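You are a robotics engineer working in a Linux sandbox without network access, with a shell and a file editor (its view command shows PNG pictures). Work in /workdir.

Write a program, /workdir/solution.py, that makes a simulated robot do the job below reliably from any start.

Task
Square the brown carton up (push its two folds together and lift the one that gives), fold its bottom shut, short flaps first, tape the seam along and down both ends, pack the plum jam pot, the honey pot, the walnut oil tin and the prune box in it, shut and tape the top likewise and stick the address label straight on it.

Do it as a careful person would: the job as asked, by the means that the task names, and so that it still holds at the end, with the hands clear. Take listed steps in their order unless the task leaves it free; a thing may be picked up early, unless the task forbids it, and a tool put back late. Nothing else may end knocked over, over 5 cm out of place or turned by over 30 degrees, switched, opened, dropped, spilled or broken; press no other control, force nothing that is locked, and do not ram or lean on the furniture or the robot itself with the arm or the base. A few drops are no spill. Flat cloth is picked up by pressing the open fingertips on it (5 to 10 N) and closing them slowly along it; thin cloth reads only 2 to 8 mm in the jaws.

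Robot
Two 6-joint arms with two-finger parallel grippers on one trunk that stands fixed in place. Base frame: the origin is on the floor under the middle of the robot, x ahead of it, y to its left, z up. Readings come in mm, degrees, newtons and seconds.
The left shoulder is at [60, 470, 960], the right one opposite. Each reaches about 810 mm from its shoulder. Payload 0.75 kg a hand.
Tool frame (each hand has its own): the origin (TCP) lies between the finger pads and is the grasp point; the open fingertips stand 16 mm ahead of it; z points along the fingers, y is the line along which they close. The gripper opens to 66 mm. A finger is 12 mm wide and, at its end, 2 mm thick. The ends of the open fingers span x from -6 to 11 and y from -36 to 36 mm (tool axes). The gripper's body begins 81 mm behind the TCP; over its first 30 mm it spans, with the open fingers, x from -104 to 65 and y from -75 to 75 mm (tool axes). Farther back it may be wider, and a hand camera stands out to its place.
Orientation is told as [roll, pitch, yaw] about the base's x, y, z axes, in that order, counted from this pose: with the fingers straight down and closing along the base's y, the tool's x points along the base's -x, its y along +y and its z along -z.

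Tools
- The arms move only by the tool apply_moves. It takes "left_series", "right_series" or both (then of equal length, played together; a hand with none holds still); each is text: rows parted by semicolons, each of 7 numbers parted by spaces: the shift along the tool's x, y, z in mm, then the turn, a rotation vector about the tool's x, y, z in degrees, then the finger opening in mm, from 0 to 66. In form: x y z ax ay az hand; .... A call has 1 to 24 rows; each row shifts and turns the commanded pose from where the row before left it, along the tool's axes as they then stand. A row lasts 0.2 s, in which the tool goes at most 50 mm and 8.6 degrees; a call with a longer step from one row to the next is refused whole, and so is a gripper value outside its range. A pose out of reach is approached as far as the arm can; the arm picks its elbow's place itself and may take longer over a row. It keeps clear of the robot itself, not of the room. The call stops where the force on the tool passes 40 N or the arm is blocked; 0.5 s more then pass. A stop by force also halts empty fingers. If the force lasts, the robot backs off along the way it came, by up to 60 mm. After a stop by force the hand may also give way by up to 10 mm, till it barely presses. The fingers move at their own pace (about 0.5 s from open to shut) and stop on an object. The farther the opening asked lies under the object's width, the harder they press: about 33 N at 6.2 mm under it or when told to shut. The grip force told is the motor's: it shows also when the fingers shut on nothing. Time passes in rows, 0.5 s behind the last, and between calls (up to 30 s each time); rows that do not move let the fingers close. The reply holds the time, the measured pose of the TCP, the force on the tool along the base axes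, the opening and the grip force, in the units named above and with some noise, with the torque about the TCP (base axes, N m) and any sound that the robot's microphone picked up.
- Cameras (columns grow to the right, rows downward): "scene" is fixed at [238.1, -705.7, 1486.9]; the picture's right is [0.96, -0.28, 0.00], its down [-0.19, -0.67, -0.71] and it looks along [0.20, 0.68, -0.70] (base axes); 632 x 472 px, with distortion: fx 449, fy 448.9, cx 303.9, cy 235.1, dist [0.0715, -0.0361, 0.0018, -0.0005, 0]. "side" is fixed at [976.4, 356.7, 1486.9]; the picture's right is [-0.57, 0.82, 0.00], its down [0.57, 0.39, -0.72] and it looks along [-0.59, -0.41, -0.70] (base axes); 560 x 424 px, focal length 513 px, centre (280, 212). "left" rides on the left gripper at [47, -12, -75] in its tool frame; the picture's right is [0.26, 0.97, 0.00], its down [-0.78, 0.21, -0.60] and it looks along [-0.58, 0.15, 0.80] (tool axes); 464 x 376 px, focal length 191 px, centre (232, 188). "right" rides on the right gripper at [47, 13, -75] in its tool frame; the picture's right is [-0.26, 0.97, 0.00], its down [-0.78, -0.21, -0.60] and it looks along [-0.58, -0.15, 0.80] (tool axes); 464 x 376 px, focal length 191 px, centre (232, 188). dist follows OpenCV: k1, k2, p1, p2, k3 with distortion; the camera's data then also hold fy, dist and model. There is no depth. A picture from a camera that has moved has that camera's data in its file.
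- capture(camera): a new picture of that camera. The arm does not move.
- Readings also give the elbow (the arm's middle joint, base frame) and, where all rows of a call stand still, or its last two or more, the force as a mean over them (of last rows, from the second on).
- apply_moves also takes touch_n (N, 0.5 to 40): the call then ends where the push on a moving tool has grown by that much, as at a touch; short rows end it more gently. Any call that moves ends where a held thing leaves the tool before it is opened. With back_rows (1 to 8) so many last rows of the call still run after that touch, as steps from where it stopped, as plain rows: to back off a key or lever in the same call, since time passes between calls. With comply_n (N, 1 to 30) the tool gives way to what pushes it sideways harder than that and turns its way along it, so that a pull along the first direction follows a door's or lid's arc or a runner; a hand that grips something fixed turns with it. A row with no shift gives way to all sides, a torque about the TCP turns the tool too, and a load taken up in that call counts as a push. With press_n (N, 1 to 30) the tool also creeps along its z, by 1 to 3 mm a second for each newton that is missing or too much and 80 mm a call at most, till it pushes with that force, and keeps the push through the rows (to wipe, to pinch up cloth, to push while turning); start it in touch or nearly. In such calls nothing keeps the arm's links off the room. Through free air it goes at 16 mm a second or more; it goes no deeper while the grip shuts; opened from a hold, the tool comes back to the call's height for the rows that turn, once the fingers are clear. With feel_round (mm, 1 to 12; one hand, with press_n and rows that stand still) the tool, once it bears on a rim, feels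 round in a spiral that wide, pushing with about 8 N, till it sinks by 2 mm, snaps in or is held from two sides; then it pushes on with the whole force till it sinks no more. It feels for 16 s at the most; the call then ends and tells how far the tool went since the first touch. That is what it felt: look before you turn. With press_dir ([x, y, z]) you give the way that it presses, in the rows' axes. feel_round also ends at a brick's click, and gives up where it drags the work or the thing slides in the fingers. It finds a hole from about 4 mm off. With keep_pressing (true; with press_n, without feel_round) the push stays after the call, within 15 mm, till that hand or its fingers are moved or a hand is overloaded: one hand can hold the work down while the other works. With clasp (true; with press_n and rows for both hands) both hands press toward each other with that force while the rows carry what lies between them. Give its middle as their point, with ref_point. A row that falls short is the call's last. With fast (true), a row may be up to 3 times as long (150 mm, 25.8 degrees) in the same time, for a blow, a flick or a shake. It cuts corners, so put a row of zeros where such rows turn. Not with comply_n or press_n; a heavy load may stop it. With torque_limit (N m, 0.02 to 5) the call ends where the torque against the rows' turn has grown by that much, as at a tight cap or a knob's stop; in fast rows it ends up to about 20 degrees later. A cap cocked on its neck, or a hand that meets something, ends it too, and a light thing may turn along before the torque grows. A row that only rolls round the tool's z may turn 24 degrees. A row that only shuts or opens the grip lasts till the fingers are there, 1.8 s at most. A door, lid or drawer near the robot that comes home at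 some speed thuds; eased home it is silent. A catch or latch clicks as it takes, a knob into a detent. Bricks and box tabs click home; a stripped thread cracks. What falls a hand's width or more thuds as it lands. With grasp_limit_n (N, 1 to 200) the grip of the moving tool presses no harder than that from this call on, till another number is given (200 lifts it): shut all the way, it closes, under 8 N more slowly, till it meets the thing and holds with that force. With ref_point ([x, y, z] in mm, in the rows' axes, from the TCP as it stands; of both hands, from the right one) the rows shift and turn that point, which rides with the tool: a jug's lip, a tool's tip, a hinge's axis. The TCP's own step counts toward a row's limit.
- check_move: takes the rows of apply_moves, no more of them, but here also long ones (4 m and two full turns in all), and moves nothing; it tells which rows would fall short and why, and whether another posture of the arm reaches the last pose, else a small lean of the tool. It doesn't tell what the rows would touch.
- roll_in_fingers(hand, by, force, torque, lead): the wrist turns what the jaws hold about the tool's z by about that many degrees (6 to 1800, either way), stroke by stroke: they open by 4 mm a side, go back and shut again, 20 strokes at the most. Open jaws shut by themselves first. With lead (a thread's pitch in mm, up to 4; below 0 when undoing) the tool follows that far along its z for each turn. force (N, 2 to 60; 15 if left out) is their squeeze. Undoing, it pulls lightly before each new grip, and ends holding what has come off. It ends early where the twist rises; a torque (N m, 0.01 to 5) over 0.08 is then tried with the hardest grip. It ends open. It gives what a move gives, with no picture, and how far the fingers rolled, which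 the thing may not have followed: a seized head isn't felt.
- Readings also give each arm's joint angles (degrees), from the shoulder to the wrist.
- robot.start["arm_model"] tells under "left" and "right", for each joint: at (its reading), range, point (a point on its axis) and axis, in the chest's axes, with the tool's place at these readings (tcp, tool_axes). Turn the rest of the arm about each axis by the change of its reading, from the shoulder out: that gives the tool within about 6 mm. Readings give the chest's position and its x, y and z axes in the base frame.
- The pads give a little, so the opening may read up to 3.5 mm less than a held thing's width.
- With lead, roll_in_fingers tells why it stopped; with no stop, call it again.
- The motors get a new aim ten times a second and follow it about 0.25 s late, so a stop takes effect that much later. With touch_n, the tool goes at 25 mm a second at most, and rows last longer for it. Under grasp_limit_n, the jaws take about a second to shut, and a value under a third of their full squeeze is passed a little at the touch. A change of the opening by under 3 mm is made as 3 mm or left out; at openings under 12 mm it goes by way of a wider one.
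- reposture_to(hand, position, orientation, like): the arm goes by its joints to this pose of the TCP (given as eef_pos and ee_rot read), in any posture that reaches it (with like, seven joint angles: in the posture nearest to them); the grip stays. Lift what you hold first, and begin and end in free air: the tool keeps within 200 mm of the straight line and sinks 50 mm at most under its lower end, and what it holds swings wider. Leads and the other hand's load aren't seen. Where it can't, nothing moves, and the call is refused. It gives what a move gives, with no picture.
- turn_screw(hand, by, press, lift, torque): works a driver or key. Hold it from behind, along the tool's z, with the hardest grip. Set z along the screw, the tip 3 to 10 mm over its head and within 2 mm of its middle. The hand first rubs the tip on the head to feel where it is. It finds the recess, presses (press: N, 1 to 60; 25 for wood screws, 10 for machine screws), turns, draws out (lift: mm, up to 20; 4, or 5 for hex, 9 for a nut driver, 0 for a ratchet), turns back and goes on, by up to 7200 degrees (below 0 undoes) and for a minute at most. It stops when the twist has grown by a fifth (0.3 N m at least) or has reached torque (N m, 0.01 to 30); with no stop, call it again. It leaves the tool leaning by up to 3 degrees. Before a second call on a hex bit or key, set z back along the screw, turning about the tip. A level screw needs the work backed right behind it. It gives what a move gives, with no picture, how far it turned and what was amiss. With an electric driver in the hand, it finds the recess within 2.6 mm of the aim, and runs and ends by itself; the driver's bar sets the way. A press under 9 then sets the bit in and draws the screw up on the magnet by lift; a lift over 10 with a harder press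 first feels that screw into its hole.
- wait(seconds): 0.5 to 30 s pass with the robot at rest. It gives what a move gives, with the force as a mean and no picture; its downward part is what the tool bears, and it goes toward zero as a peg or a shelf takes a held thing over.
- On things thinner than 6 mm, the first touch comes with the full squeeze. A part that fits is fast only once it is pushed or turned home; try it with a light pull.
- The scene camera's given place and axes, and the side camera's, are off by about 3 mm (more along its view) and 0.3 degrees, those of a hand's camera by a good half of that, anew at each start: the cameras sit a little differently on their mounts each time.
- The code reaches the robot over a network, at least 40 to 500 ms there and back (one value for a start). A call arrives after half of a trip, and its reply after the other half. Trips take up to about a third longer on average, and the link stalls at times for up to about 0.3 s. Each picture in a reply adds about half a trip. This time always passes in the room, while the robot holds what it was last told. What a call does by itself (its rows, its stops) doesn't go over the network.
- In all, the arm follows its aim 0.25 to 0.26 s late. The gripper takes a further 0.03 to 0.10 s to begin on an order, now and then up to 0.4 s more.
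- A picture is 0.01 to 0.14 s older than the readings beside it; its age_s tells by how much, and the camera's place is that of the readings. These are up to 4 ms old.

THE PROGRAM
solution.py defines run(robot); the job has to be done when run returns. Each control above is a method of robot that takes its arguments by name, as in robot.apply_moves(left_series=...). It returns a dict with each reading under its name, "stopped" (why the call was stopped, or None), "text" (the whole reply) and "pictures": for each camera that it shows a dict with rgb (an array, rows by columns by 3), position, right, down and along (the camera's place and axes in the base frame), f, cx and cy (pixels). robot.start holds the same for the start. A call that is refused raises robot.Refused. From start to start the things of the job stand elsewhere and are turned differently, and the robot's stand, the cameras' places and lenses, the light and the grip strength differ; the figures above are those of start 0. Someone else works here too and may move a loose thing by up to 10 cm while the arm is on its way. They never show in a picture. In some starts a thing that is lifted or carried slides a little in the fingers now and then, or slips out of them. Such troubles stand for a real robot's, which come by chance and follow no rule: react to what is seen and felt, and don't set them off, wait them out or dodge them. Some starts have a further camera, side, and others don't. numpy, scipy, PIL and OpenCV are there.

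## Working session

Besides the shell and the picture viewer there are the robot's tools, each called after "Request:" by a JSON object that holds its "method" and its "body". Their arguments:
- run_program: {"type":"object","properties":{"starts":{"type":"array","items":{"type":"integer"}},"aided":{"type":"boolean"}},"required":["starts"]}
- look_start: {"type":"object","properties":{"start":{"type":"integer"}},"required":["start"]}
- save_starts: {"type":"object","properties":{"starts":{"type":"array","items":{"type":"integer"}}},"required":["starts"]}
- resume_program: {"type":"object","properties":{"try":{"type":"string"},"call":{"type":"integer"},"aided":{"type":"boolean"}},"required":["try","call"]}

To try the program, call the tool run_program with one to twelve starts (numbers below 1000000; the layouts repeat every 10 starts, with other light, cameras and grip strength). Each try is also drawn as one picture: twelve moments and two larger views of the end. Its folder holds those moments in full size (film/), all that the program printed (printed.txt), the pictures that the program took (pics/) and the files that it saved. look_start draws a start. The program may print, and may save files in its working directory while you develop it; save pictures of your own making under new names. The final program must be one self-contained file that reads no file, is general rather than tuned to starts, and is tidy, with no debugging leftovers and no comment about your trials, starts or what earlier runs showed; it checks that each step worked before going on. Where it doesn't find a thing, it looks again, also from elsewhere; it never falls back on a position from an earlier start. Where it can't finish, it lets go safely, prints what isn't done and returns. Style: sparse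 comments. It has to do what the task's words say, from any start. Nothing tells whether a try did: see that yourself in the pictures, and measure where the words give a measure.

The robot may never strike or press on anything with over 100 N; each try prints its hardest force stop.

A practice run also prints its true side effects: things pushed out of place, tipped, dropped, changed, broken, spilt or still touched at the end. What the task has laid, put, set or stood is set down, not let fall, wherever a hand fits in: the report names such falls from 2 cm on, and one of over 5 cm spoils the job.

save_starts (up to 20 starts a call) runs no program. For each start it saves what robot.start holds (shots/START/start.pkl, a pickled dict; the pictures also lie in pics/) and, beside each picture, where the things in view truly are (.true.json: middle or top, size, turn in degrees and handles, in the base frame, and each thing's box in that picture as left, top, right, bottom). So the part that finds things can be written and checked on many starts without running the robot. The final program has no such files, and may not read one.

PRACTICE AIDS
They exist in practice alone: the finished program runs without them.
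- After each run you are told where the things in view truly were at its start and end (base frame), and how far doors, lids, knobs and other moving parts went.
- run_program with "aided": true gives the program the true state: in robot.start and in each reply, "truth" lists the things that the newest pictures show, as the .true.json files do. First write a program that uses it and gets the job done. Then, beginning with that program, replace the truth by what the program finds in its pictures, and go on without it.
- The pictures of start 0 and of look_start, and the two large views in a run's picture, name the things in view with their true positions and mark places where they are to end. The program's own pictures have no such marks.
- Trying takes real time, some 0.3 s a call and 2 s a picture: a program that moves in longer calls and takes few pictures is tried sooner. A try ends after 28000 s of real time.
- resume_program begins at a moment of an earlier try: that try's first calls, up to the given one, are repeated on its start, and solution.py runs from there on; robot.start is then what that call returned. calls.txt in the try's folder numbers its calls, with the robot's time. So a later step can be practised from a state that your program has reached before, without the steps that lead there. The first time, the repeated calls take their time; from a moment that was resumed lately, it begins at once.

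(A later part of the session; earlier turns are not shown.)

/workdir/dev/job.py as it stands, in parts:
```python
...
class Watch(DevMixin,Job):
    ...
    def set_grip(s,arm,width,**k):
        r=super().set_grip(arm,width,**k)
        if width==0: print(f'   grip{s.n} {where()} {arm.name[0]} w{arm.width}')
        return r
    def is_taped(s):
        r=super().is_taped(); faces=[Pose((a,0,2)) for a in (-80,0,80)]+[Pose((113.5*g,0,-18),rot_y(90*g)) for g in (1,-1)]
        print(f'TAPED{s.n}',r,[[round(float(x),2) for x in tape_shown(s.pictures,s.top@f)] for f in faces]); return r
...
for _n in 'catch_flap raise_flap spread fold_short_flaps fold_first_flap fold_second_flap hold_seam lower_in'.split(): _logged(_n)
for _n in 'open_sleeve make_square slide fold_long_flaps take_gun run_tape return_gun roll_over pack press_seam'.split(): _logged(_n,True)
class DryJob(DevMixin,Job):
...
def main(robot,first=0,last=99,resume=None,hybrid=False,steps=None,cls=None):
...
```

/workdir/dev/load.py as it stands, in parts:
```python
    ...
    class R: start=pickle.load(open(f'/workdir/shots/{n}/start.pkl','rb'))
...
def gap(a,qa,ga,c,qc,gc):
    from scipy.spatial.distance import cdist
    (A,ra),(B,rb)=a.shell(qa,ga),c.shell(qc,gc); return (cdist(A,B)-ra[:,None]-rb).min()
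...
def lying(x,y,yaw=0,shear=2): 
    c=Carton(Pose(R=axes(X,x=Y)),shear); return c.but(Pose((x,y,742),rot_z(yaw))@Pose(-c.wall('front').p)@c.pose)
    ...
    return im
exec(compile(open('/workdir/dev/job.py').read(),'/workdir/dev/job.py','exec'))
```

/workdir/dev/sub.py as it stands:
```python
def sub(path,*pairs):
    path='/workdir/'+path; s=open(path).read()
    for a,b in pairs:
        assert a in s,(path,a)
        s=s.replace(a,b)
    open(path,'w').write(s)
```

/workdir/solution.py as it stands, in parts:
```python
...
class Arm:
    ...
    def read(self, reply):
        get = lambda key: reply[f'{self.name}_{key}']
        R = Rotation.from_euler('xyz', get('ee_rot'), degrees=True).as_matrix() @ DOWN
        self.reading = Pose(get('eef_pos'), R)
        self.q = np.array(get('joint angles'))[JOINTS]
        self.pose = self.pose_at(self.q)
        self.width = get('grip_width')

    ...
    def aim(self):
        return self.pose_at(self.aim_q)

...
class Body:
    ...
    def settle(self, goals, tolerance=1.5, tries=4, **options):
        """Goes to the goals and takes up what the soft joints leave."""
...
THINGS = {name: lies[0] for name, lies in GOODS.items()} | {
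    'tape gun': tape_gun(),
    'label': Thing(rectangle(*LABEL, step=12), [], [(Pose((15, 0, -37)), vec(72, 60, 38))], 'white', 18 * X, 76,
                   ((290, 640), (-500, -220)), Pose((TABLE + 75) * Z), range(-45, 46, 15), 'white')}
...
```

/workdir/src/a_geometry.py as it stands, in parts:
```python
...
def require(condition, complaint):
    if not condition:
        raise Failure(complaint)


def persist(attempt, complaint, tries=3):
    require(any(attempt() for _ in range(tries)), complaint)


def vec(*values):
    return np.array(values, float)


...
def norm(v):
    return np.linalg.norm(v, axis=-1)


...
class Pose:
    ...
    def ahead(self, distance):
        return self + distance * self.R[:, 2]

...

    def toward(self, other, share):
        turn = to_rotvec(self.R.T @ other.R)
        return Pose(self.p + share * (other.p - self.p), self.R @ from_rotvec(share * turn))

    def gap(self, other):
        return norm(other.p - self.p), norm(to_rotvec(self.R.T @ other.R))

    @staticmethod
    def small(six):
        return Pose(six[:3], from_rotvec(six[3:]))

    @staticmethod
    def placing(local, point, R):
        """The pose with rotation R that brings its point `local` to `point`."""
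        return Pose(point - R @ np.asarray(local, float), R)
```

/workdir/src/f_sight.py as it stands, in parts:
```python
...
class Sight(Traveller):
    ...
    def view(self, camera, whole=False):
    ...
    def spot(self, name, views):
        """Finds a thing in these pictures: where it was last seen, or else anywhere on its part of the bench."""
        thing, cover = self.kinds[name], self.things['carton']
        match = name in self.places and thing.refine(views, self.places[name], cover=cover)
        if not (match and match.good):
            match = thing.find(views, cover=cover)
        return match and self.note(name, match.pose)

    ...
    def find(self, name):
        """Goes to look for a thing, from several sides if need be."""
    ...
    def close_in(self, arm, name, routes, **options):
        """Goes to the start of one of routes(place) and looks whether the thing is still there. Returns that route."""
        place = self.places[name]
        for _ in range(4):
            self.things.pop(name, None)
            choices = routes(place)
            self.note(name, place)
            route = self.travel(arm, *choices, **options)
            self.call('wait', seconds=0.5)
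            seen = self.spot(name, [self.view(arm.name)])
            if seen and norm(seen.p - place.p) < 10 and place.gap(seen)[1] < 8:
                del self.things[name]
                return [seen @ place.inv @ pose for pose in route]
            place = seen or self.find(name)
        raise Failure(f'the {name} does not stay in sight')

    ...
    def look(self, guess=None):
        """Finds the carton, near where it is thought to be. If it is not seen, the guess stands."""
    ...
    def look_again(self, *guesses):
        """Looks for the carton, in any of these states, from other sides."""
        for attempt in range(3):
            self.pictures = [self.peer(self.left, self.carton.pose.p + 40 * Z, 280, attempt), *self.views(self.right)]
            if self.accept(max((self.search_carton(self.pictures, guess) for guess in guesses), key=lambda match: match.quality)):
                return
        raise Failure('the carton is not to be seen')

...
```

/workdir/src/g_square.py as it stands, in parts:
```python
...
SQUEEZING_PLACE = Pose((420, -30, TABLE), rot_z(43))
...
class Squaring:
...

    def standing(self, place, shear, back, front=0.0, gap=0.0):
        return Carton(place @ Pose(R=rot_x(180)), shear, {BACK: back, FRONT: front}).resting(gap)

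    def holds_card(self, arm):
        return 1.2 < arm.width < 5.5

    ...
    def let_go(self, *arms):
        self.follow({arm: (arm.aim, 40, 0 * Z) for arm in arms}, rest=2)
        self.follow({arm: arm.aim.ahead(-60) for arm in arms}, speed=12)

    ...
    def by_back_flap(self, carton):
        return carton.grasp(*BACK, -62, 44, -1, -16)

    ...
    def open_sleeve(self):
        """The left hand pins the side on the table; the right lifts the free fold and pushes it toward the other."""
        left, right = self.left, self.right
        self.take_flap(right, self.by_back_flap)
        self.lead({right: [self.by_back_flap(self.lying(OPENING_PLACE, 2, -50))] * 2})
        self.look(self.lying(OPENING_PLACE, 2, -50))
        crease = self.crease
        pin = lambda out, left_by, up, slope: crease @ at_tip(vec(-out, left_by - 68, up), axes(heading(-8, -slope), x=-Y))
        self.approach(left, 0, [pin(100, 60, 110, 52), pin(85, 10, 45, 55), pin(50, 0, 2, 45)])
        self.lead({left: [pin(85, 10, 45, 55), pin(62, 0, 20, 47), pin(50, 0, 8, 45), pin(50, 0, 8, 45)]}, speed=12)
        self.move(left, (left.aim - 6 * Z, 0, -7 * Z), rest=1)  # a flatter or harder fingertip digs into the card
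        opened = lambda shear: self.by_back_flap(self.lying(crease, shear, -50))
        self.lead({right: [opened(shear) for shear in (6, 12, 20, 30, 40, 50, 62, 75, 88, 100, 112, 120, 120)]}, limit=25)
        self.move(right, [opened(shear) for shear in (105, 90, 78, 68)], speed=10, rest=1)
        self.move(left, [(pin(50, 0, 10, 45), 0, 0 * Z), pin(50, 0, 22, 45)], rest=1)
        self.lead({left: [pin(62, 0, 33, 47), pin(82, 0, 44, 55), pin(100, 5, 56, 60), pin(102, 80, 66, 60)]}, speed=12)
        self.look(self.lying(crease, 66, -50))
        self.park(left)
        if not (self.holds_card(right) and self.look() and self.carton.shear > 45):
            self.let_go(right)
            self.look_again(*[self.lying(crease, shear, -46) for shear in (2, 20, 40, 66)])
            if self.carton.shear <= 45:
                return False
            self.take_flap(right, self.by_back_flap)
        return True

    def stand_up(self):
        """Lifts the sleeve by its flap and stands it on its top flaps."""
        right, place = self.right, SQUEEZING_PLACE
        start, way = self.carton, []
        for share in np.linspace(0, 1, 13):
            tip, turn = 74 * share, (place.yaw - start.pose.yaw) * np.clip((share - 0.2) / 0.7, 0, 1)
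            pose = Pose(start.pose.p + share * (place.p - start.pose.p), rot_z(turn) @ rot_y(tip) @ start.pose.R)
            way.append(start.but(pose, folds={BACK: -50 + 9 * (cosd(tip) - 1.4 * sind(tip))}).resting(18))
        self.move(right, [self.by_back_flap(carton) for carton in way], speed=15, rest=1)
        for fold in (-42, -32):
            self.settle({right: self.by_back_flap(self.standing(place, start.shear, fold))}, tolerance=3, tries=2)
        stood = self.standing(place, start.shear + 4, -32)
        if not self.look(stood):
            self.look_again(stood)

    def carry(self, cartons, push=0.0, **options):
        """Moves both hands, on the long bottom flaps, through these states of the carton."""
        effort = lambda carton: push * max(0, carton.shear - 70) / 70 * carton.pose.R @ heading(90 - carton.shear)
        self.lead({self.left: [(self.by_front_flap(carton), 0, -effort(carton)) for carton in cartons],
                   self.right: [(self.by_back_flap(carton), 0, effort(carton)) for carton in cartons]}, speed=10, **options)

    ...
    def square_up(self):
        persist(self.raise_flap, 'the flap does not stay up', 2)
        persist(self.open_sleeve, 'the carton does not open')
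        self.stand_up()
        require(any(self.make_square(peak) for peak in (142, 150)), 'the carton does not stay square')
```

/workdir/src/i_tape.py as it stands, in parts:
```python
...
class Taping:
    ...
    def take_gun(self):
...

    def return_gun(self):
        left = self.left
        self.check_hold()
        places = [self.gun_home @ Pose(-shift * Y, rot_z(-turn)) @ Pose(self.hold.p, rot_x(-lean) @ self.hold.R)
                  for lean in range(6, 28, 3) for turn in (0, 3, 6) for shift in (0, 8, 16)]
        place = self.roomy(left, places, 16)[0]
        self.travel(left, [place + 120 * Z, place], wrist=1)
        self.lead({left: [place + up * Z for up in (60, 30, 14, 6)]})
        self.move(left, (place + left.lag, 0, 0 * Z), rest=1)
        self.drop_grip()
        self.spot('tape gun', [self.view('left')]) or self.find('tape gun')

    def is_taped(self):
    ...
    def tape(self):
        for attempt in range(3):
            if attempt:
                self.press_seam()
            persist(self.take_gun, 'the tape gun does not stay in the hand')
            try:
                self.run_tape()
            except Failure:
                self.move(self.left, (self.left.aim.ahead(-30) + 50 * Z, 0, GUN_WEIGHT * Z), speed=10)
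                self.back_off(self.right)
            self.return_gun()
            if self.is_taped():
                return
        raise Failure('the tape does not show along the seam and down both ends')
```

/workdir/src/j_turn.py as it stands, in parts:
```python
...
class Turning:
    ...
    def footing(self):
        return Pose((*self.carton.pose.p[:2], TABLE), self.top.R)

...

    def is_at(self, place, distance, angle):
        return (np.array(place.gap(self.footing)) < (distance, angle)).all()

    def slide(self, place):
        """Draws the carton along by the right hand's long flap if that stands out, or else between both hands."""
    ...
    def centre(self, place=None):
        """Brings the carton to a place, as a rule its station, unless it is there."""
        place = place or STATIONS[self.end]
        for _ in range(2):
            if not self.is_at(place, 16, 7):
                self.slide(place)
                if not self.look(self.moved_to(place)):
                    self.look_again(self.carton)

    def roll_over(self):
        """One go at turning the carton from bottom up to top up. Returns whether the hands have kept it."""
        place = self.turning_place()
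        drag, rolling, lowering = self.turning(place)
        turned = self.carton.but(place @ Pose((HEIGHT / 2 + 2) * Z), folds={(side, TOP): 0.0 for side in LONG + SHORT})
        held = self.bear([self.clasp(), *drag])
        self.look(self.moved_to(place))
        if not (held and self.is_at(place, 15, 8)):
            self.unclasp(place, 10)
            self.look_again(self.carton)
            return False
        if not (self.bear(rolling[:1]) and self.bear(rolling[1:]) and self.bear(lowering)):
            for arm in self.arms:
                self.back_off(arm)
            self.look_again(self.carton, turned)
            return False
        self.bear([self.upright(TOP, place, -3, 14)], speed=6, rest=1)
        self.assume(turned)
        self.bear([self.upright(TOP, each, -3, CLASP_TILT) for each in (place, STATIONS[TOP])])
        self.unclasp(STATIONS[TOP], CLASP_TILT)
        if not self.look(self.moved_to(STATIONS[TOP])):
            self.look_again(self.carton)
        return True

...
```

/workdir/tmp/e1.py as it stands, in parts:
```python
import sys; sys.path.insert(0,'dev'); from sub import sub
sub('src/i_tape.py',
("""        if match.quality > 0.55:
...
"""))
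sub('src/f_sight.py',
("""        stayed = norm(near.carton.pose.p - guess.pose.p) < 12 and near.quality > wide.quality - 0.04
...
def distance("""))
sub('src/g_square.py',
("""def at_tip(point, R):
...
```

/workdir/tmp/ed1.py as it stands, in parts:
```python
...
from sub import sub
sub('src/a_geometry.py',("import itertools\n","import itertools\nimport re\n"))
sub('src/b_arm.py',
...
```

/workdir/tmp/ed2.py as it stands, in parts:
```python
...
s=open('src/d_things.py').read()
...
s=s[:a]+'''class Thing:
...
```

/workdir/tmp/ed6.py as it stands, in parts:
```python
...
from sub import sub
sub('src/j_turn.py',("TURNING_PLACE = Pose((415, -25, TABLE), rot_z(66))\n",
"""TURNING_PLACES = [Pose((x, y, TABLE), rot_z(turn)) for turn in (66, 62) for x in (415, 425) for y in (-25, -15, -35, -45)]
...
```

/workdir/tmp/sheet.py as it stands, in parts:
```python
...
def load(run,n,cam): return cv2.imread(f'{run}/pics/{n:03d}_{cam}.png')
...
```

```bash
cd /workdir && python - <<'EOF'
import sys; sys.path.insert(0,'dev')
from sub import sub
sub('src/a_geometry.py',('''    @staticmethod
    def small(six):''','''    def is_near(self, other, distance, angle):
        return (np.array(self.gap(other)) < (distance, angle)).all()

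    @staticmethod
    def small(six):'''))
sub('src/j_turn.py',('''    def is_at(self, place, distance, angle):
        return (np.array(place.gap(self.footing)) < (distance, angle)).all()

''',''),('not self.is_at(place, 16, 7)','not self.footing.is_near(place, 16, 7)'),('self.is_at(place, 15, 8)','self.footing.is_near(place, 15, 8)'))
sub('src/f_sight.py',('seen and norm(seen.p - place.p) < 10 and place.gap(seen)[1] < 8','seen and seen.is_near(place, 10, 8)'))
sub('src/i_tape.py',('''    def return_gun(self):
        left = self.left
''','''    def return_gun(self):
        """Returns whether the gun has come to lie where it was found."""
        left, middle = self.left, THINGS['tape gun'].bulk[0][0]
'''),
('''        self.spot('tape gun', [self.view('left')]) or self.find('tape gun')
''','''        seen = self.spot('tape gun', [self.view('left')]) or self.find('tape gun')
        return (seen @ middle).is_near(self.gun_home @ middle, 42, 22)
'''),
('''            self.return_gun()
            if self.is_taped():''','''            require(self.return_gun() or self.take_gun() and self.return_gun(), 'the tape gun is not back in its place')
            if self.is_taped():'''))
sub('src/g_square.py',
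('''    def standing(self, place''','''    def fallen(self, crease):
        """The ways in which the sleeve may lie when its flap has left the hand."""
        return [self.lying(crease, shear, -46) for shear in (2, 20, 40, 66)]

    def standing(self, place'''),
('self.look_again(*[self.lying(crease, shear, -46) for shear in (2, 20, 40, 66)])','self.look_again(*self.fallen(crease))'),
('''        """Lifts the sleeve by its flap and stands it on its top flaps."""
        right, place = self.right, SQUEEZING_PLACE
''','''        """Lifts the sleeve by its flap and stands it on its top flaps. Returns whether it stands."""
        right, place, crease = self.right, SQUEEZING_PLACE, self.crease
'''),
('''        for fold in (-42, -32):
            self.settle({right: self.by_back_flap(self.standing(place, start.shear, fold))}, tolerance=3, tries=2)
        stood = self.standing(place, start.shear + 4, -32)
        if not self.look(stood):
            self.look_again(stood)
''','''        for fold in (-42, -32):
            if self.holds_card(right):
                self.settle({right: self.by_back_flap(self.standing(place, start.shear, fold))}, tolerance=3, tries=2)
        stood = self.standing(place, start.shear + 4, -32)
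        if not self.holds_card(right):
            self.let_go(right)
            self.look_again(stood, *self.fallen(crease))
        elif not self.look(stood):
            self.look_again(stood)
        return self.carton.pose.R[2, 2] < -0.9
'''),
('''        persist(self.open_sleeve, 'the carton does not open')
        self.stand_up()
''','''        persist(lambda: self.open_sleeve() and self.stand_up(), 'the carton does not open and stand up')
'''))
sub('dev/job.py',("'open_sleeve make_square","'open_sleeve stand_up make_square"))
EOF
cat > dev/x93.py <<'EOF'
exec(open('/workdir/dev/load.py').read())
class Clumsy(Watch):
    plan=None
    def move(s,arm,route,**k):
        caller=sys._getframe(1).f_code.co_name
        if s.plan and caller==s.plan[0] and isinstance(route,list) and len(route)>s.plan[1]+1:
            n=s.plan[1]; s.plan=None; print('INJECT',s.n,caller); super().move(arm,route[:n],**k); s.set_grip(arm,45); super().move(arm,arm.aim.ahead(-45),speed=45); s.set_grip(arm,0); return False
        return super().move(arm,route,**k)
    def roomy(s,arm,poses,*a,**k):
        if s.plan and s.plan[0]=='return_gun'==sys._getframe(1).f_code.co_name:
            s.plan=None; print('INJECT',s.n,'return'); poses=[p+vec(-25,-35,0) for p in poses]
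        return super().roomy(arm,poses,*a,**k)
def run(robot):
    n=int(os.getcwd().split('start')[-1]) if 'start' in os.getcwd() else -1
    Clumsy.blind=n in (300,301,303,306,308,317)
    Clumsy.plan={302:('stand_up',2),305:('stand_up',6),304:('take_gun',2),309:('return_gun',0)}.get(n)
    main(robot,cls=Clumsy)
EOF
cp tmp/stub.py solution.py; python dev/dry.py 5 | tail -3; cp dev/x93.py solution.py; rm -rf old/src_093; cp -r src old/src_093
```

```text
drop_grip            2    53   83    6   44   60   64  306    0   77 <<
back_off             1    56  138   40   40   86    8  177   77   77 <<
dry ok 572 calls
```

Request:
{"method": "run_program", "body": {"starts": [300,301,302,303,304,305,306,307,308,309,310,317], "aided": true}}

```text
start 300: the program ran to its end; ended at 1169 s after 852 calls; force stops 0; side effects: none; picture: runs/093_start300/film.png
truly, at the start (base frame, mm): brown carton middle [469.0, 26.0, 742.0], turned -91.0 degrees; plum jam pot middle [469.0, 216.0, 771.0], turned -115.0 degrees; brown carton inside top [424.0, 26.0, 818.0], turned -91.0 degrees; honey pot middle [355.0, 342.0, 771.0], turned 12.0 degrees; walnut oil tin middle [372.0, 255.0, 770.0], turned -86.0 degrees; prune box middle [448.0, 350.0, 760.0], turned 174.0 degrees; address label middle [397.0, -390.0, 815.0], turned -80.0 degrees; brown carton back bottom flap middle [378.0, -123.0, 751.0], turned to 0.0 degrees (shut 90.0, open 0.0); brown carton front bottom flap middle [380.0, 27.0, 742.0], turned to 0.0 degrees (shut 90.0, open 0.0); brown carton left bottom flap middle [384.0, 62.0, 748.0], turned to 0.0 degrees (shut 90.0, open 0.0); brown carton right bottom flap middle [382.0, -159.0, 744.0], turned to -0.0 degrees (shut 90.0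, open 0.0); brown carton back wall middle [467.0, -124.0, 751.0], turned to 178.0 degrees (shut 90.0, open 0.0); brown carton left wall middle [469.0, 61.0, 748.0], turned to 2.0 degrees (shut 90.0, open 0.0); brown carton right wall middle [467.0, -160.0, 744.0], turned to 2.0 degrees (shut 90.0, open 0.0); brown carton back top flap middle [556.0, -125.0, 751.0], turned to 0.0 degrees (shut 90.0, open 0.0); brown carton front top flap middle [558.0, 25.0, 742.0], turned to 0.0 degrees (shut 90.0, open 0.0)
truly, at the end (base frame, mm): brown carton middle [454.0, -13.0, 792.0], turned -129.0 degrees; plum jam pot middle [423.0, 14.0, 774.0], turned -35.0 degrees; brown carton inside top [394.0, 35.0, 748.0], turned -129.0 degrees; honey pot middle [361.0, 61.0, 774.0], turned -9.0 degrees; walnut oil tin middle [434.0, 83.0, 777.0], turned 143.0 degrees; prune box middle [349.0, -17.0, 767.0], turned 141.0 degrees; address label middle [415.0, 10.0, 845.0], turned -39.0 degrees; brown carton right top flap middle [344.0, -24.0, 839.0], turned to 90.0 degrees (shut 90.0, open 0.0); brown carton right wall middle [322.0, -55.0, 792.0], turned to 87.4 degrees (shut 90.0, open 0.0); brown carton back top flap middle [360.0, 54.0, 843.0], turned to 90.0 degrees (shut 90.0, open 0.0); brown carton front top flap middle [424.0, 11.0, 843.0], turned to 90.3 degrees (shut 90.0, open 0.0); brown carton left top flap middle [439.0, 89.0, 839.0], turned to 90.0 degrees (shut 90.0, open 0.0); brown carton back wall middle [330.0, 78.0, 792.0], turned to 92.6 degrees (shut 90.0, open 0.0); brown carton left wall middle [462.0, 120.0, 792.0], turned to 87.4 degrees (shut 90.0, open 0.0); brown carton front bottom flap middle [424.0, 11.0, 742.0], turned to 90.0 degrees (shut 90.0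, open 0.0); brown carton back bottom flap middle [360.0, 54.0, 742.0], turned to 90.0 degrees (shut 90.0, open 0.0)
truly, parts that move: brown carton back bottom flap turns from 90 (shut) to 0 (open) degrees: 0 at the start, -93.9 to 90.3 on the way, 90 at the end; brown carton front bottom flap turns from 90 (shut) to 0 (open) degrees: 0 at the start, -71.2 to 90.3 on the way, 90 at the end; brown carton left bottom flap turns from 90 (shut) to 0 (open) degrees: 0 at the start, 0 to 110.6 on the way, 89.7 at the end; brown carton right bottom flap turns from 90 (shut) to 0 (open) degrees: -0 at the start, -19.6 to 111.4 on the way, 89.7 at the end; brown carton back wall turns from 90 (shut) to 0 (open) degrees: 178 at the start, 45 to 178 on the way, 92.6 at the end; brown carton left wall turns from 90 (shut) to 0 (open) degrees: 2 at the start, 2 to 135 on the way, 87.4 at the end; brown carton right wall turns from 90 (shut) to 0 (open) degrees: 2 at the start, 2 to 135 on the way, 87.4 at the end; brown carton back top flap turns from 90 (shut) to 0 (open) degrees: 0 at the start, -77.6 to 90.3 on the way, 90 at the end
all done

start 301: the program ran to its end; ended at 1160 s after 846 calls; force stops 0; side effects: none; picture: runs/093_start301/film.png
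truly, at the start (base frame, mm): brown carton middle [473.0, 35.0, 742.0], turned -90.0 degrees; plum jam pot middle [363.0, 393.0, 771.0], turned -31.0 degrees; brown carton inside top [428.0, 35.0, 818.0], turned -90.0 degrees; honey pot middle [386.0, 303.0, 771.0], turned -84.0 degrees; walnut oil tin middle [534.0, 261.0, 770.0], turned -46.0 degrees; prune box middle [548.0, 369.0, 760.0], turned -64.0 degrees; address label middle [410.0, -340.0, 815.0], turned -90.0 degrees; brown carton front bottom flap middle [384.0, 35.0, 742.0], turned to 0.0 degrees (shut 90.0, open 0.0); brown carton back bottom flap middle [384.0, -115.0, 751.0], turned to 0.0 degrees (shut 90.0, open 0.0); brown carton left bottom flap middle [388.0, 70.0, 748.0], turned to 0.0 degrees (shut 90.0, open 0.0); brown carton right bottom flap middle [388.0, -150.0, 744.0], turned to -0.0 degrees (shut 90.0, open 0.0); brown carton back wall middle [473.0, -115.0, 751.0], turned to 178.0 degrees (shut 90.0, open 0.0); brown carton left wall middle [473.0, 70.0, 748.0], turned to 2.0 degrees (shut 90.0, open 0.0); red tape gun middle [677.0, 211.0, 769.0], turned -90.0 degrees; brown carton right wall middle [473.0, -150.0, 744.0], turned to 2.0 degrees (shut 90.0, open 0.0); brown carton left top flap middle [558.0, 70.0, 748.0], turned to 0.0 degrees (shut 90.0, open 0.0)
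truly, at the end (base frame, mm): brown carton middle [448.0, -15.0, 792.0], turned -130.0 degrees; plum jam pot middle [421.0, 12.0, 774.0], turned -13.0 degrees; brown carton inside top [389.0, 35.0, 748.0], turned -130.0 degrees; walnut oil tin middle [433.0, 89.0, 777.0], turned -39.0 degrees; prune box middle [348.0, -19.0, 767.0], turned 141.0 degrees; address label middle [411.0, 10.0, 845.0], turned -40.0 degrees; brown carton right top flap middle [339.0, -24.0, 839.0], turned to 90.0 degrees (shut 90.0, open 0.0); brown carton right wall middle [316.0, -54.0, 792.0], turned to 87.4 degrees (shut 90.0, open 0.0); brown carton back top flap middle [355.0, 54.0, 843.0], turned to 90.0 degrees (shut 90.0, open 0.0); brown carton front top flap middle [419.0, 10.0, 843.0], turned to 90.3 degrees (shut 90.0, open 0.0); brown carton left top flap middle [436.0, 88.0, 839.0], turned to 90.0 degrees (shut 90.0, open 0.0); brown carton back wall middle [326.0, 79.0, 792.0], turned to 92.6 degrees (shut 90.0, open 0.0); brown carton left wall middle [459.0, 118.0, 792.0], turned to 87.4 degrees (shut 90.0, open 0.0); brown carton front bottom flap middle [419.0, 10.0, 742.0], turned to 90.0 degrees (shut 90.0, open 0.0); brown carton back bottom flap middle [355.0, 54.0, 742.0], turned to 90.0 degrees (shut 90.0, open 0.0); label feeder middle [436.0, -340.0, 777.0], turned -90.0 degrees
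truly, parts that move: brown carton front bottom flap turns from 90 (shut) to 0 (open) degrees: 0 at the start, -71.4 to 90.3 on the way, 90 at the end; brown carton back bottom flap turns from 90 (shut) to 0 (open) degrees: 0 at the start, -91.7 to 90.3 on the way, 90 at the end; brown carton left bottom flap turns from 90 (shut) to 0 (open) degrees: 0 at the start, 0 to 110.4 on the way, 89.7 at the end; brown carton right bottom flap turns from 90 (shut) to 0 (open) degrees: -0 at the start, -19.4 to 113.1 on the way, 89.7 at the end; brown carton back wall turns from 90 (shut) to 0 (open) degrees: 178 at the start, 45 to 178 on the way, 92.6 at the end; brown carton left wall turns from 90 (shut) to 0 (open) degrees: 2 at the start, 2 to 135 on the way, 87.4 at the end; brown carton right wall turns from 90 (shut) to 0 (open) degrees: 2 at the start, 2 to 135 on the way, 87.4 at the end; brown carton left top flap turns from 90 (shut) to 0 (open) degrees: 0 at the start, -76 to 113.8 on the way, 90 at the end
all done

start 302: the program ran to its end; ended at 1466 s after 989 calls; force stops 0; side effects: none; picture: runs/093_start302/film.png
truly, at the start (base frame, mm): brown carton middle [473.0, 35.0, 742.0], turned -90.0 degrees; plum jam pot middle [564.0, 254.0, 771.0], turned 180.0 degrees; brown carton inside top [428.0, 35.0, 818.0], turned -90.0 degrees; honey pot middle [377.0, 349.0, 771.0], turned -55.0 degrees; walnut oil tin middle [460.0, 241.0, 770.0], turned -15.0 degrees; prune box middle [555.0, 368.0, 760.0], turned 44.0 degrees; address label middle [410.0, -340.0, 815.0], turned -90.0 degrees; brown carton back bottom flap middle [384.0, -115.0, 751.0], turned to 0.0 degrees (shut 90.0, open 0.0); cracking stone middle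 [380.0, 980.0, 755.0], turned -90.0 degrees; brown carton front bottom flap middle [384.0, 35.0, 742.0], turned to 0.0 degrees (shut 90.0, open 0.0); brown carton left bottom flap middle [388.0, 70.0, 748.0], turned to 0.0 degrees (shut 90.0, open 0.0); brown carton back wall middle [473.0, -115.0, 751.0], turned to 178.0 degrees (shut 90.0, open 0.0); shell beaker middle [467.0, 980.0, 765.0], turned -90.0 degrees; brown carton left wall middle [473.0, 70.0, 748.0], turned to 2.0 degrees (shut 90.0, open 0.0); checked napkin middle [554.0, 655.0, 744.0], its own corners [[523.0, 707.0, 741.0], [403.0, 478.0, 749.0], [592.0, 722.0, 741.0], [720.0, 801.0, 741.0]], 65% lying open; crumb brush middle [540.0, 980.0, 777.0], turned -90.0 degrees
truly, at the end (base frame, mm): brown carton middle [447.0, -20.0, 792.0], turned -130.0 degrees; address label middle [410.0, 4.0, 845.0], turned -40.0 degrees; brown carton right top flap middle [337.0, -29.0, 839.0], turned to 90.0 degrees (shut 90.0, open 0.0); brown carton right wall middle [314.0, -59.0, 792.0], turned to 87.4 degrees (shut 90.0, open 0.0); brown carton back top flap middle [354.0, 49.0, 843.0], turned to 90.0 degrees (shut 90.0, open 0.0); brown carton front top flap middle [418.0, 4.0, 843.0], turned to 90.3 degrees (shut 90.0, open 0.0); brown carton left top flap middle [435.0, 82.0, 839.0], turned to 90.0 degrees (shut 90.0, open 0.0); brown carton back wall middle [325.0, 73.0, 792.0], turned to 92.6 degrees (shut 90.0, open 0.0); brown carton left wall middle [458.0, 112.0, 792.0], turned to 87.4 degrees (shut 90.0, open 0.0); brown carton back bottom flap middle [354.0, 49.0, 742.0], turned to 90.0 degrees (shut 90.0, open 0.0); label feeder middle [436.0, -340.0, 777.0], turned -90.0 degrees; red tape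 gun middle [662.0, 211.0, 769.0], turned -88.0 degrees
truly, parts that move: brown carton back bottom flap turns from 90 (shut) to 0 (open) degrees: 0 at the start, -94.7 to 90.3 on the way, 90 at the end; brown carton front bottom flap turns from 90 (shut) to 0 (open) degrees: 0 at the start, -71.9 to 90.3 on the way, 90 at the end; brown carton left bottom flap turns from 90 (shut) to 0 (open) degrees: 0 at the start, -0.1 to 112.9 on the way, 89.7 at the end; brown carton back wall turns from 90 (shut) to 0 (open) degrees: 178 at the start, 45 to 178 on the way, 92.6 at the end; brown carton left wall turns from 90 (shut) to 0 (open) degrees: 2 at the start, 2 to 135 on the way, 87.4 at the end; brown carton back top flap turns from 90 (shut) to 0 (open) degrees: 0 at the start, -76 to 90.3 on the way, 90 at the end; brown carton left top flap turns from 90 (shut) to 0 (open) degrees: 0 at the start, -78.1 to 113.8 on the way, 90 at the end; brown carton front top flap turns from 90 (shut) to 0 (open) degrees: 0 at the start, -84.2 to 90.3 on the way, 90.3 at the end
all done

start 303: the program ran to its end; ended at 1265 s after 959 calls; force stops 0; side effects: none; picture: runs/093_start303/film.png
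truly, at the start (base frame, mm): brown carton middle [473.0, 35.0, 742.0], turned -90.0 degrees; plum jam pot middle [407.0, 255.0, 771.0], turned -152.0 degrees; brown carton inside top [428.0, 35.0, 818.0], turned -90.0 degrees; honey pot middle [384.0, 364.0, 771.0], turned 133.0 degrees; walnut oil tin middle [505.0, 248.0, 770.0], turned 145.0 degrees; prune box middle [498.0, 345.0, 760.0], turned 54.0 degrees; address label middle [410.0, -340.0, 815.0], turned -90.0 degrees; brown carton back bottom flap middle [384.0, -115.0, 751.0], turned to 0.0 degrees (shut 90.0, open 0.0); brown carton front bottom flap middle [384.0, 35.0, 742.0], turned to 0.0 degrees (shut 90.0, open 0.0); brown carton left bottom flap middle [388.0, 70.0, 748.0], turned to 0.0 degrees (shut 90.0, open 0.0); red tape gun middle [677.0, 211.0, 769.0], turned -90.0 degrees; brown carton right bottom flap middle [388.0, -150.0, 744.0], turned to -0.0 degrees (shut 90.0, open 0.0); brown carton left wall middle [473.0, 70.0, 748.0], turned to 2.0 degrees (shut 90.0, open 0.0); brown carton back wall middle [473.0, -115.0, 751.0], turned to 178.0 degrees (shut 90.0, open 0.0); brown carton left top flap middle [558.0, 70.0, 748.0], turned to 0.0 degrees (shut 90.0, open 0.0); brown carton right wall middle [473.0, -150.0, 744.0], turned to 2.0 degrees (shut 90.0, open 0.0)
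truly, at the end (base frame, mm): brown carton middle [451.0, -10.0, 792.0], turned -129.0 degrees; plum jam pot middle [425.0, 19.0, 774.0], turned -114.0 degrees; brown carton inside top [391.0, 39.0, 748.0], turned -129.0 degrees; honey pot middle [363.0, 68.0, 774.0], turned 111.0 degrees; walnut oil tin middle [433.0, 96.0, 777.0], turned -39.0 degrees; prune box middle [346.0, -13.0, 767.0], turned -39.0 degrees; address label middle [414.0, 13.0, 845.0], turned -39.0 degrees; brown carton right top flap middle [341.0, -20.0, 839.0], turned to 90.0 degrees (shut 90.0, open 0.0); brown carton right wall middle [319.0, -50.0, 792.0], turned to 87.4 degrees (shut 90.0, open 0.0); brown carton back top flap middle [357.0, 58.0, 843.0], turned to 90.1 degrees (shut 90.0, open 0.0); brown carton front top flap middle [421.0, 14.0, 843.0], turned to 90.3 degrees (shut 90.0, open 0.0); brown carton left top flap middle [437.0, 92.0, 839.0], turned to 90.0 degrees (shut 90.0, open 0.0); brown carton back wall middle [328.0, 82.0, 792.0], turned to 92.6 degrees (shut 90.0, open 0.0); brown carton left wall middle [460.0, 123.0, 792.0], turned to 87.4 degrees (shut 90.0, open 0.0); brown carton front bottom flap middle [421.0, 14.0, 742.0], turned to 90.0 degrees (shut 90.0, open 0.0); brown carton back bottom flap middle [357.0, 58.0, 742.0], turned to 90.0 degrees (shut 90.0, open 0.0)
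truly, parts that move: brown carton back bottom flap turns from 90 (shut) to 0 (open) degrees: 0 at the start, -93 to 90.3 on the way, 90 at the end; brown carton front bottom flap turns from 90 (shut) to 0 (open) degrees: 0 at the start, -71.7 to 90.3 on the way, 90 at the end; brown carton left bottom flap turns from 90 (shut) to 0 (open) degrees: 0 at the start, 0 to 108.7 on the way, 89.7 at the end; brown carton right bottom flap turns from 90 (shut) to 0 (open) degrees: -0 at the start, -18.9 to 114.6 on the way, 89.7 at the end; brown carton left wall turns from 90 (shut) to 0 (open) degrees: 2 at the start, 2 to 135 on the way, 87.4 at the end; brown carton back wall turns from 90 (shut) to 0 (open) degrees: 178 at the start, 45 to 178 on the way, 92.6 at the end; brown carton left top flap turns from 90 (shut) to 0 (open) degrees: 0 at the start, -76.4 to 112 on the way, 90 at the end; brown carton right wall turns from 90 (shut) to 0 (open) degrees: 2 at the start, 2 to 135 on the way, 87.4 at the end
all done

start 304: the program ran to its end; ended at 1174 s after 951 calls; force stops 0; side effects: none; picture: runs/093_start304/film.png
truly, at the start (base frame, mm): brown carton middle [473.0, 35.0, 742.0], turned -90.0 degrees; plum jam pot middle [413.0, 262.0, 771.0], turned 138.0 degrees; brown carton inside top [428.0, 35.0, 818.0], turned -90.0 degrees; honey pot middle [371.0, 371.0, 771.0], turned 111.0 degrees; walnut oil tin middle [539.0, 235.0, 770.0], turned -114.0 degrees; prune box middle [555.0, 368.0, 760.0], turned -115.0 degrees; address label middle [410.0, -340.0, 815.0], turned -90.0 degrees; brown carton back bottom flap middle [384.0, -115.0, 751.0], turned to 0.0 degrees (shut 90.0, open 0.0); brown carton back wall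 middle [473.0, -115.0, 751.0], turned to 178.0 degrees (shut 90.0, open 0.0); brown carton front bottom flap middle [384.0, 35.0, 742.0], turned to 0.0 degrees (shut 90.0, open 0.0); brown carton left bottom flap middle [388.0, 70.0, 748.0], turned to 0.0 degrees (shut 90.0, open 0.0); brown carton left wall middle [473.0, 70.0, 748.0], turned to 2.0 degrees (shut 90.0, open 0.0); brown carton back top flap middle [562.0, -115.0, 751.0], turned to 0.0 degrees (shut 90.0, open 0.0); label feeder middle [436.0, -340.0, 777.0], turned -90.0 degrees; brown carton front top flap middle [562.0, 35.0, 742.0], turned to 0.0 degrees (shut 90.0, open 0.0); brown carton left top flap middle [558.0, 70.0, 748.0], turned to 0.0 degrees (shut 90.0, open 0.0)
truly, at the end (base frame, mm): brown carton middle [447.0, -15.0, 792.0], turned -129.0 degrees; address label middle [411.0, 9.0, 845.0], turned -39.0 degrees; brown carton right top flap middle [338.0, -25.0, 839.0], turned to 90.0 degrees (shut 90.0, open 0.0); brown carton right wall middle [315.0, -55.0, 792.0], turned to 87.8 degrees (shut 90.0, open 0.0); brown carton back top flap middle [354.0, 54.0, 843.0], turned to 90.0 degrees (shut 90.0, open 0.0); brown carton front top flap middle [418.0, 9.0, 843.0], turned to 90.3 degrees (shut 90.0, open 0.0); brown carton left top flap middle [434.0, 88.0, 839.0], turned to 90.0 degrees (shut 90.0, open 0.0); brown carton back wall middle [325.0, 78.0, 792.0], turned to 92.2 degrees (shut 90.0, open 0.0); brown carton left wall middle [457.0, 118.0, 792.0], turned to 87.8 degrees (shut 90.0, open 0.0); label feeder middle [436.0, -340.0, 777.0], turned -90.0 degrees
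truly, parts that move: brown carton back bottom flap turns from 90 (shut) to 0 (open) degrees: 0 at the start, -92.1 to 90.3 on the way, 90 at the end; brown carton back wall turns from 90 (shut) to 0 (open) degrees: 178 at the start, 45 to 178 on the way, 92.2 at the end; brown carton front bottom flap turns from 90 (shut) to 0 (open) degrees: 0 at the start, -72.3 to 90.3 on the way, 90 at the end; brown carton left bottom flap turns from 90 (shut) to 0 (open) degrees: 0 at the start, 0 to 112.3 on the way, 89.7 at the end; brown carton left wall turns from 90 (shut) to 0 (open) degrees: 2 at the start, 2 to 135 on the way, 87.8 at the end; brown carton back top flap turns from 90 (shut) to 0 (open) degrees: 0 at the start, -76.2 to 90.3 on the way, 90 at the end; brown carton front top flap turns from 90 (shut) to 0 (open) degrees: 0 at the start, -78.7 to 90.3 on the way, 90.3 at the end; brown carton left top flap turns from 90 (shut) to 0 (open) degrees: 0 at the start, -73.4 to 113.1 on the way, 90 at the end
all done

start 305: the program ran to its end; ended at 1526 s after 977 calls; force stops 0; side effects: none; picture: runs/093_start305/film.png
truly, at the start (base frame, mm): plum jam pot middle [418.0, 238.0, 771.0], turned 26.0 degrees; brown carton inside top [387.0, 36.0, 818.0], turned -95.0 degrees; honey pot middle [361.0, 328.0, 771.0], turned -90.0 degrees; walnut oil tin middle [554.0, 285.0, 770.0], turned -103.0 degrees; prune box middle [463.0, 385.0, 760.0], turned 128.0 degrees; address label middle [432.0, -349.0, 815.0], turned -84.0 degrees; brown carton back bottom flap middle [330.0, -109.0, 751.0], turned to 0.0 degrees (shut 90.0, open 0.0); brown carton right bottom flap middle [330.0, -145.0, 744.0], turned to -0.0 degrees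 (shut 90.0, open 0.0); brown carton front bottom flap middle [343.0, 40.0, 742.0], turned to 0.0 degrees (shut 90.0, open 0.0); brown carton back wall middle [418.0, -117.0, 751.0], turned to 178.0 degrees (shut 90.0, open 0.0); brown carton left bottom flap middle [350.0, 75.0, 748.0], turned to 0.0 degrees (shut 90.0, open 0.0); brown carton right wall middle [415.0, -152.0, 744.0], turned to 2.0 degrees (shut 90.0, open 0.0); brown carton left wall middle [435.0, 67.0, 748.0], turned to 2.0 degrees (shut 90.0, open 0.0); brown carton back top flap middle [507.0, -125.0, 751.0], turned to 0.0 degrees (shut 90.0, open 0.0); brown carton right top flap middle [500.0, -160.0, 744.0], turned to -0.0 degrees (shut 90.0, open 0.0); brown carton front top flap middle [520.0, 24.0, 742.0], turned to 0.0 degrees (shut 90.0, open 0.0)
truly, at the end (base frame, mm): brown carton middle [457.0, -19.0, 792.0], turned -132.0 degrees; address label middle [419.0, 7.0, 845.0], turned -41.0 degrees; brown carton right top flap middle [347.0, -25.0, 839.0], turned to 90.0 degrees (shut 90.0, open 0.0); brown carton right wall middle [323.0, -54.0, 792.0], turned to 87.4 degrees (shut 90.0, open 0.0); brown carton back top flap middle [366.0, 52.0, 843.0], turned to 90.0 degrees (shut 90.0, open 0.0); brown carton front top flap middle [428.0, 6.0, 843.0], turned to 90.3 degrees (shut 90.0, open 0.0); brown carton left top flap middle [447.0, 83.0, 839.0], turned to 90.0 degrees (shut 90.0, open 0.0); brown carton back wall middle [337.0, 78.0, 792.0], turned to 92.6 degrees (shut 90.0, open 0.0); brown carton left wall middle [471.0, 113.0, 792.0], turned to 87.4 degrees (shut 90.0, open 0.0); label feeder middle [458.0, -346.0, 777.0], turned -84.0 degrees
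truly, parts that move: brown carton back bottom flap turns from 90 (shut) to 0 (open) degrees: 0 at the start, -93.1 to 90.3 on the way, 90 at the end; brown carton right bottom flap turns from 90 (shut) to 0 (open) degrees: -0 at the start, -21 to 113.7 on the way, 89.7 at the end; brown carton front bottom flap turns from 90 (shut) to 0 (open) degrees: 0 at the start, -72.5 to 90.3 on the way, 90 at the end; brown carton back wall turns from 90 (shut) to 0 (open) degrees: 178 at the start, 45 to 178 on the way, 92.6 at the end; brown carton left bottom flap turns from 90 (shut) to 0 (open) degrees: 0 at the start, 0 to 111.7 on the way, 89.7 at the end; brown carton right wall turns from 90 (shut) to 0 (open) degrees: 2 at the start, 2 to 135 on the way, 87.4 at the end; brown carton left wall turns from 90 (shut) to 0 (open) degrees: 2 at the start, 2 to 135 on the way, 87.4 at the end; brown carton back top flap turns from 90 (shut) to 0 (open) degrees: 0 at the start, -77 to 90.3 on the way, 90 at the end
all done

start 306: the program ran to its end; ended at 1458 s after 861 calls; force stops 0; side effects: none; picture: runs/093_start306/film.png
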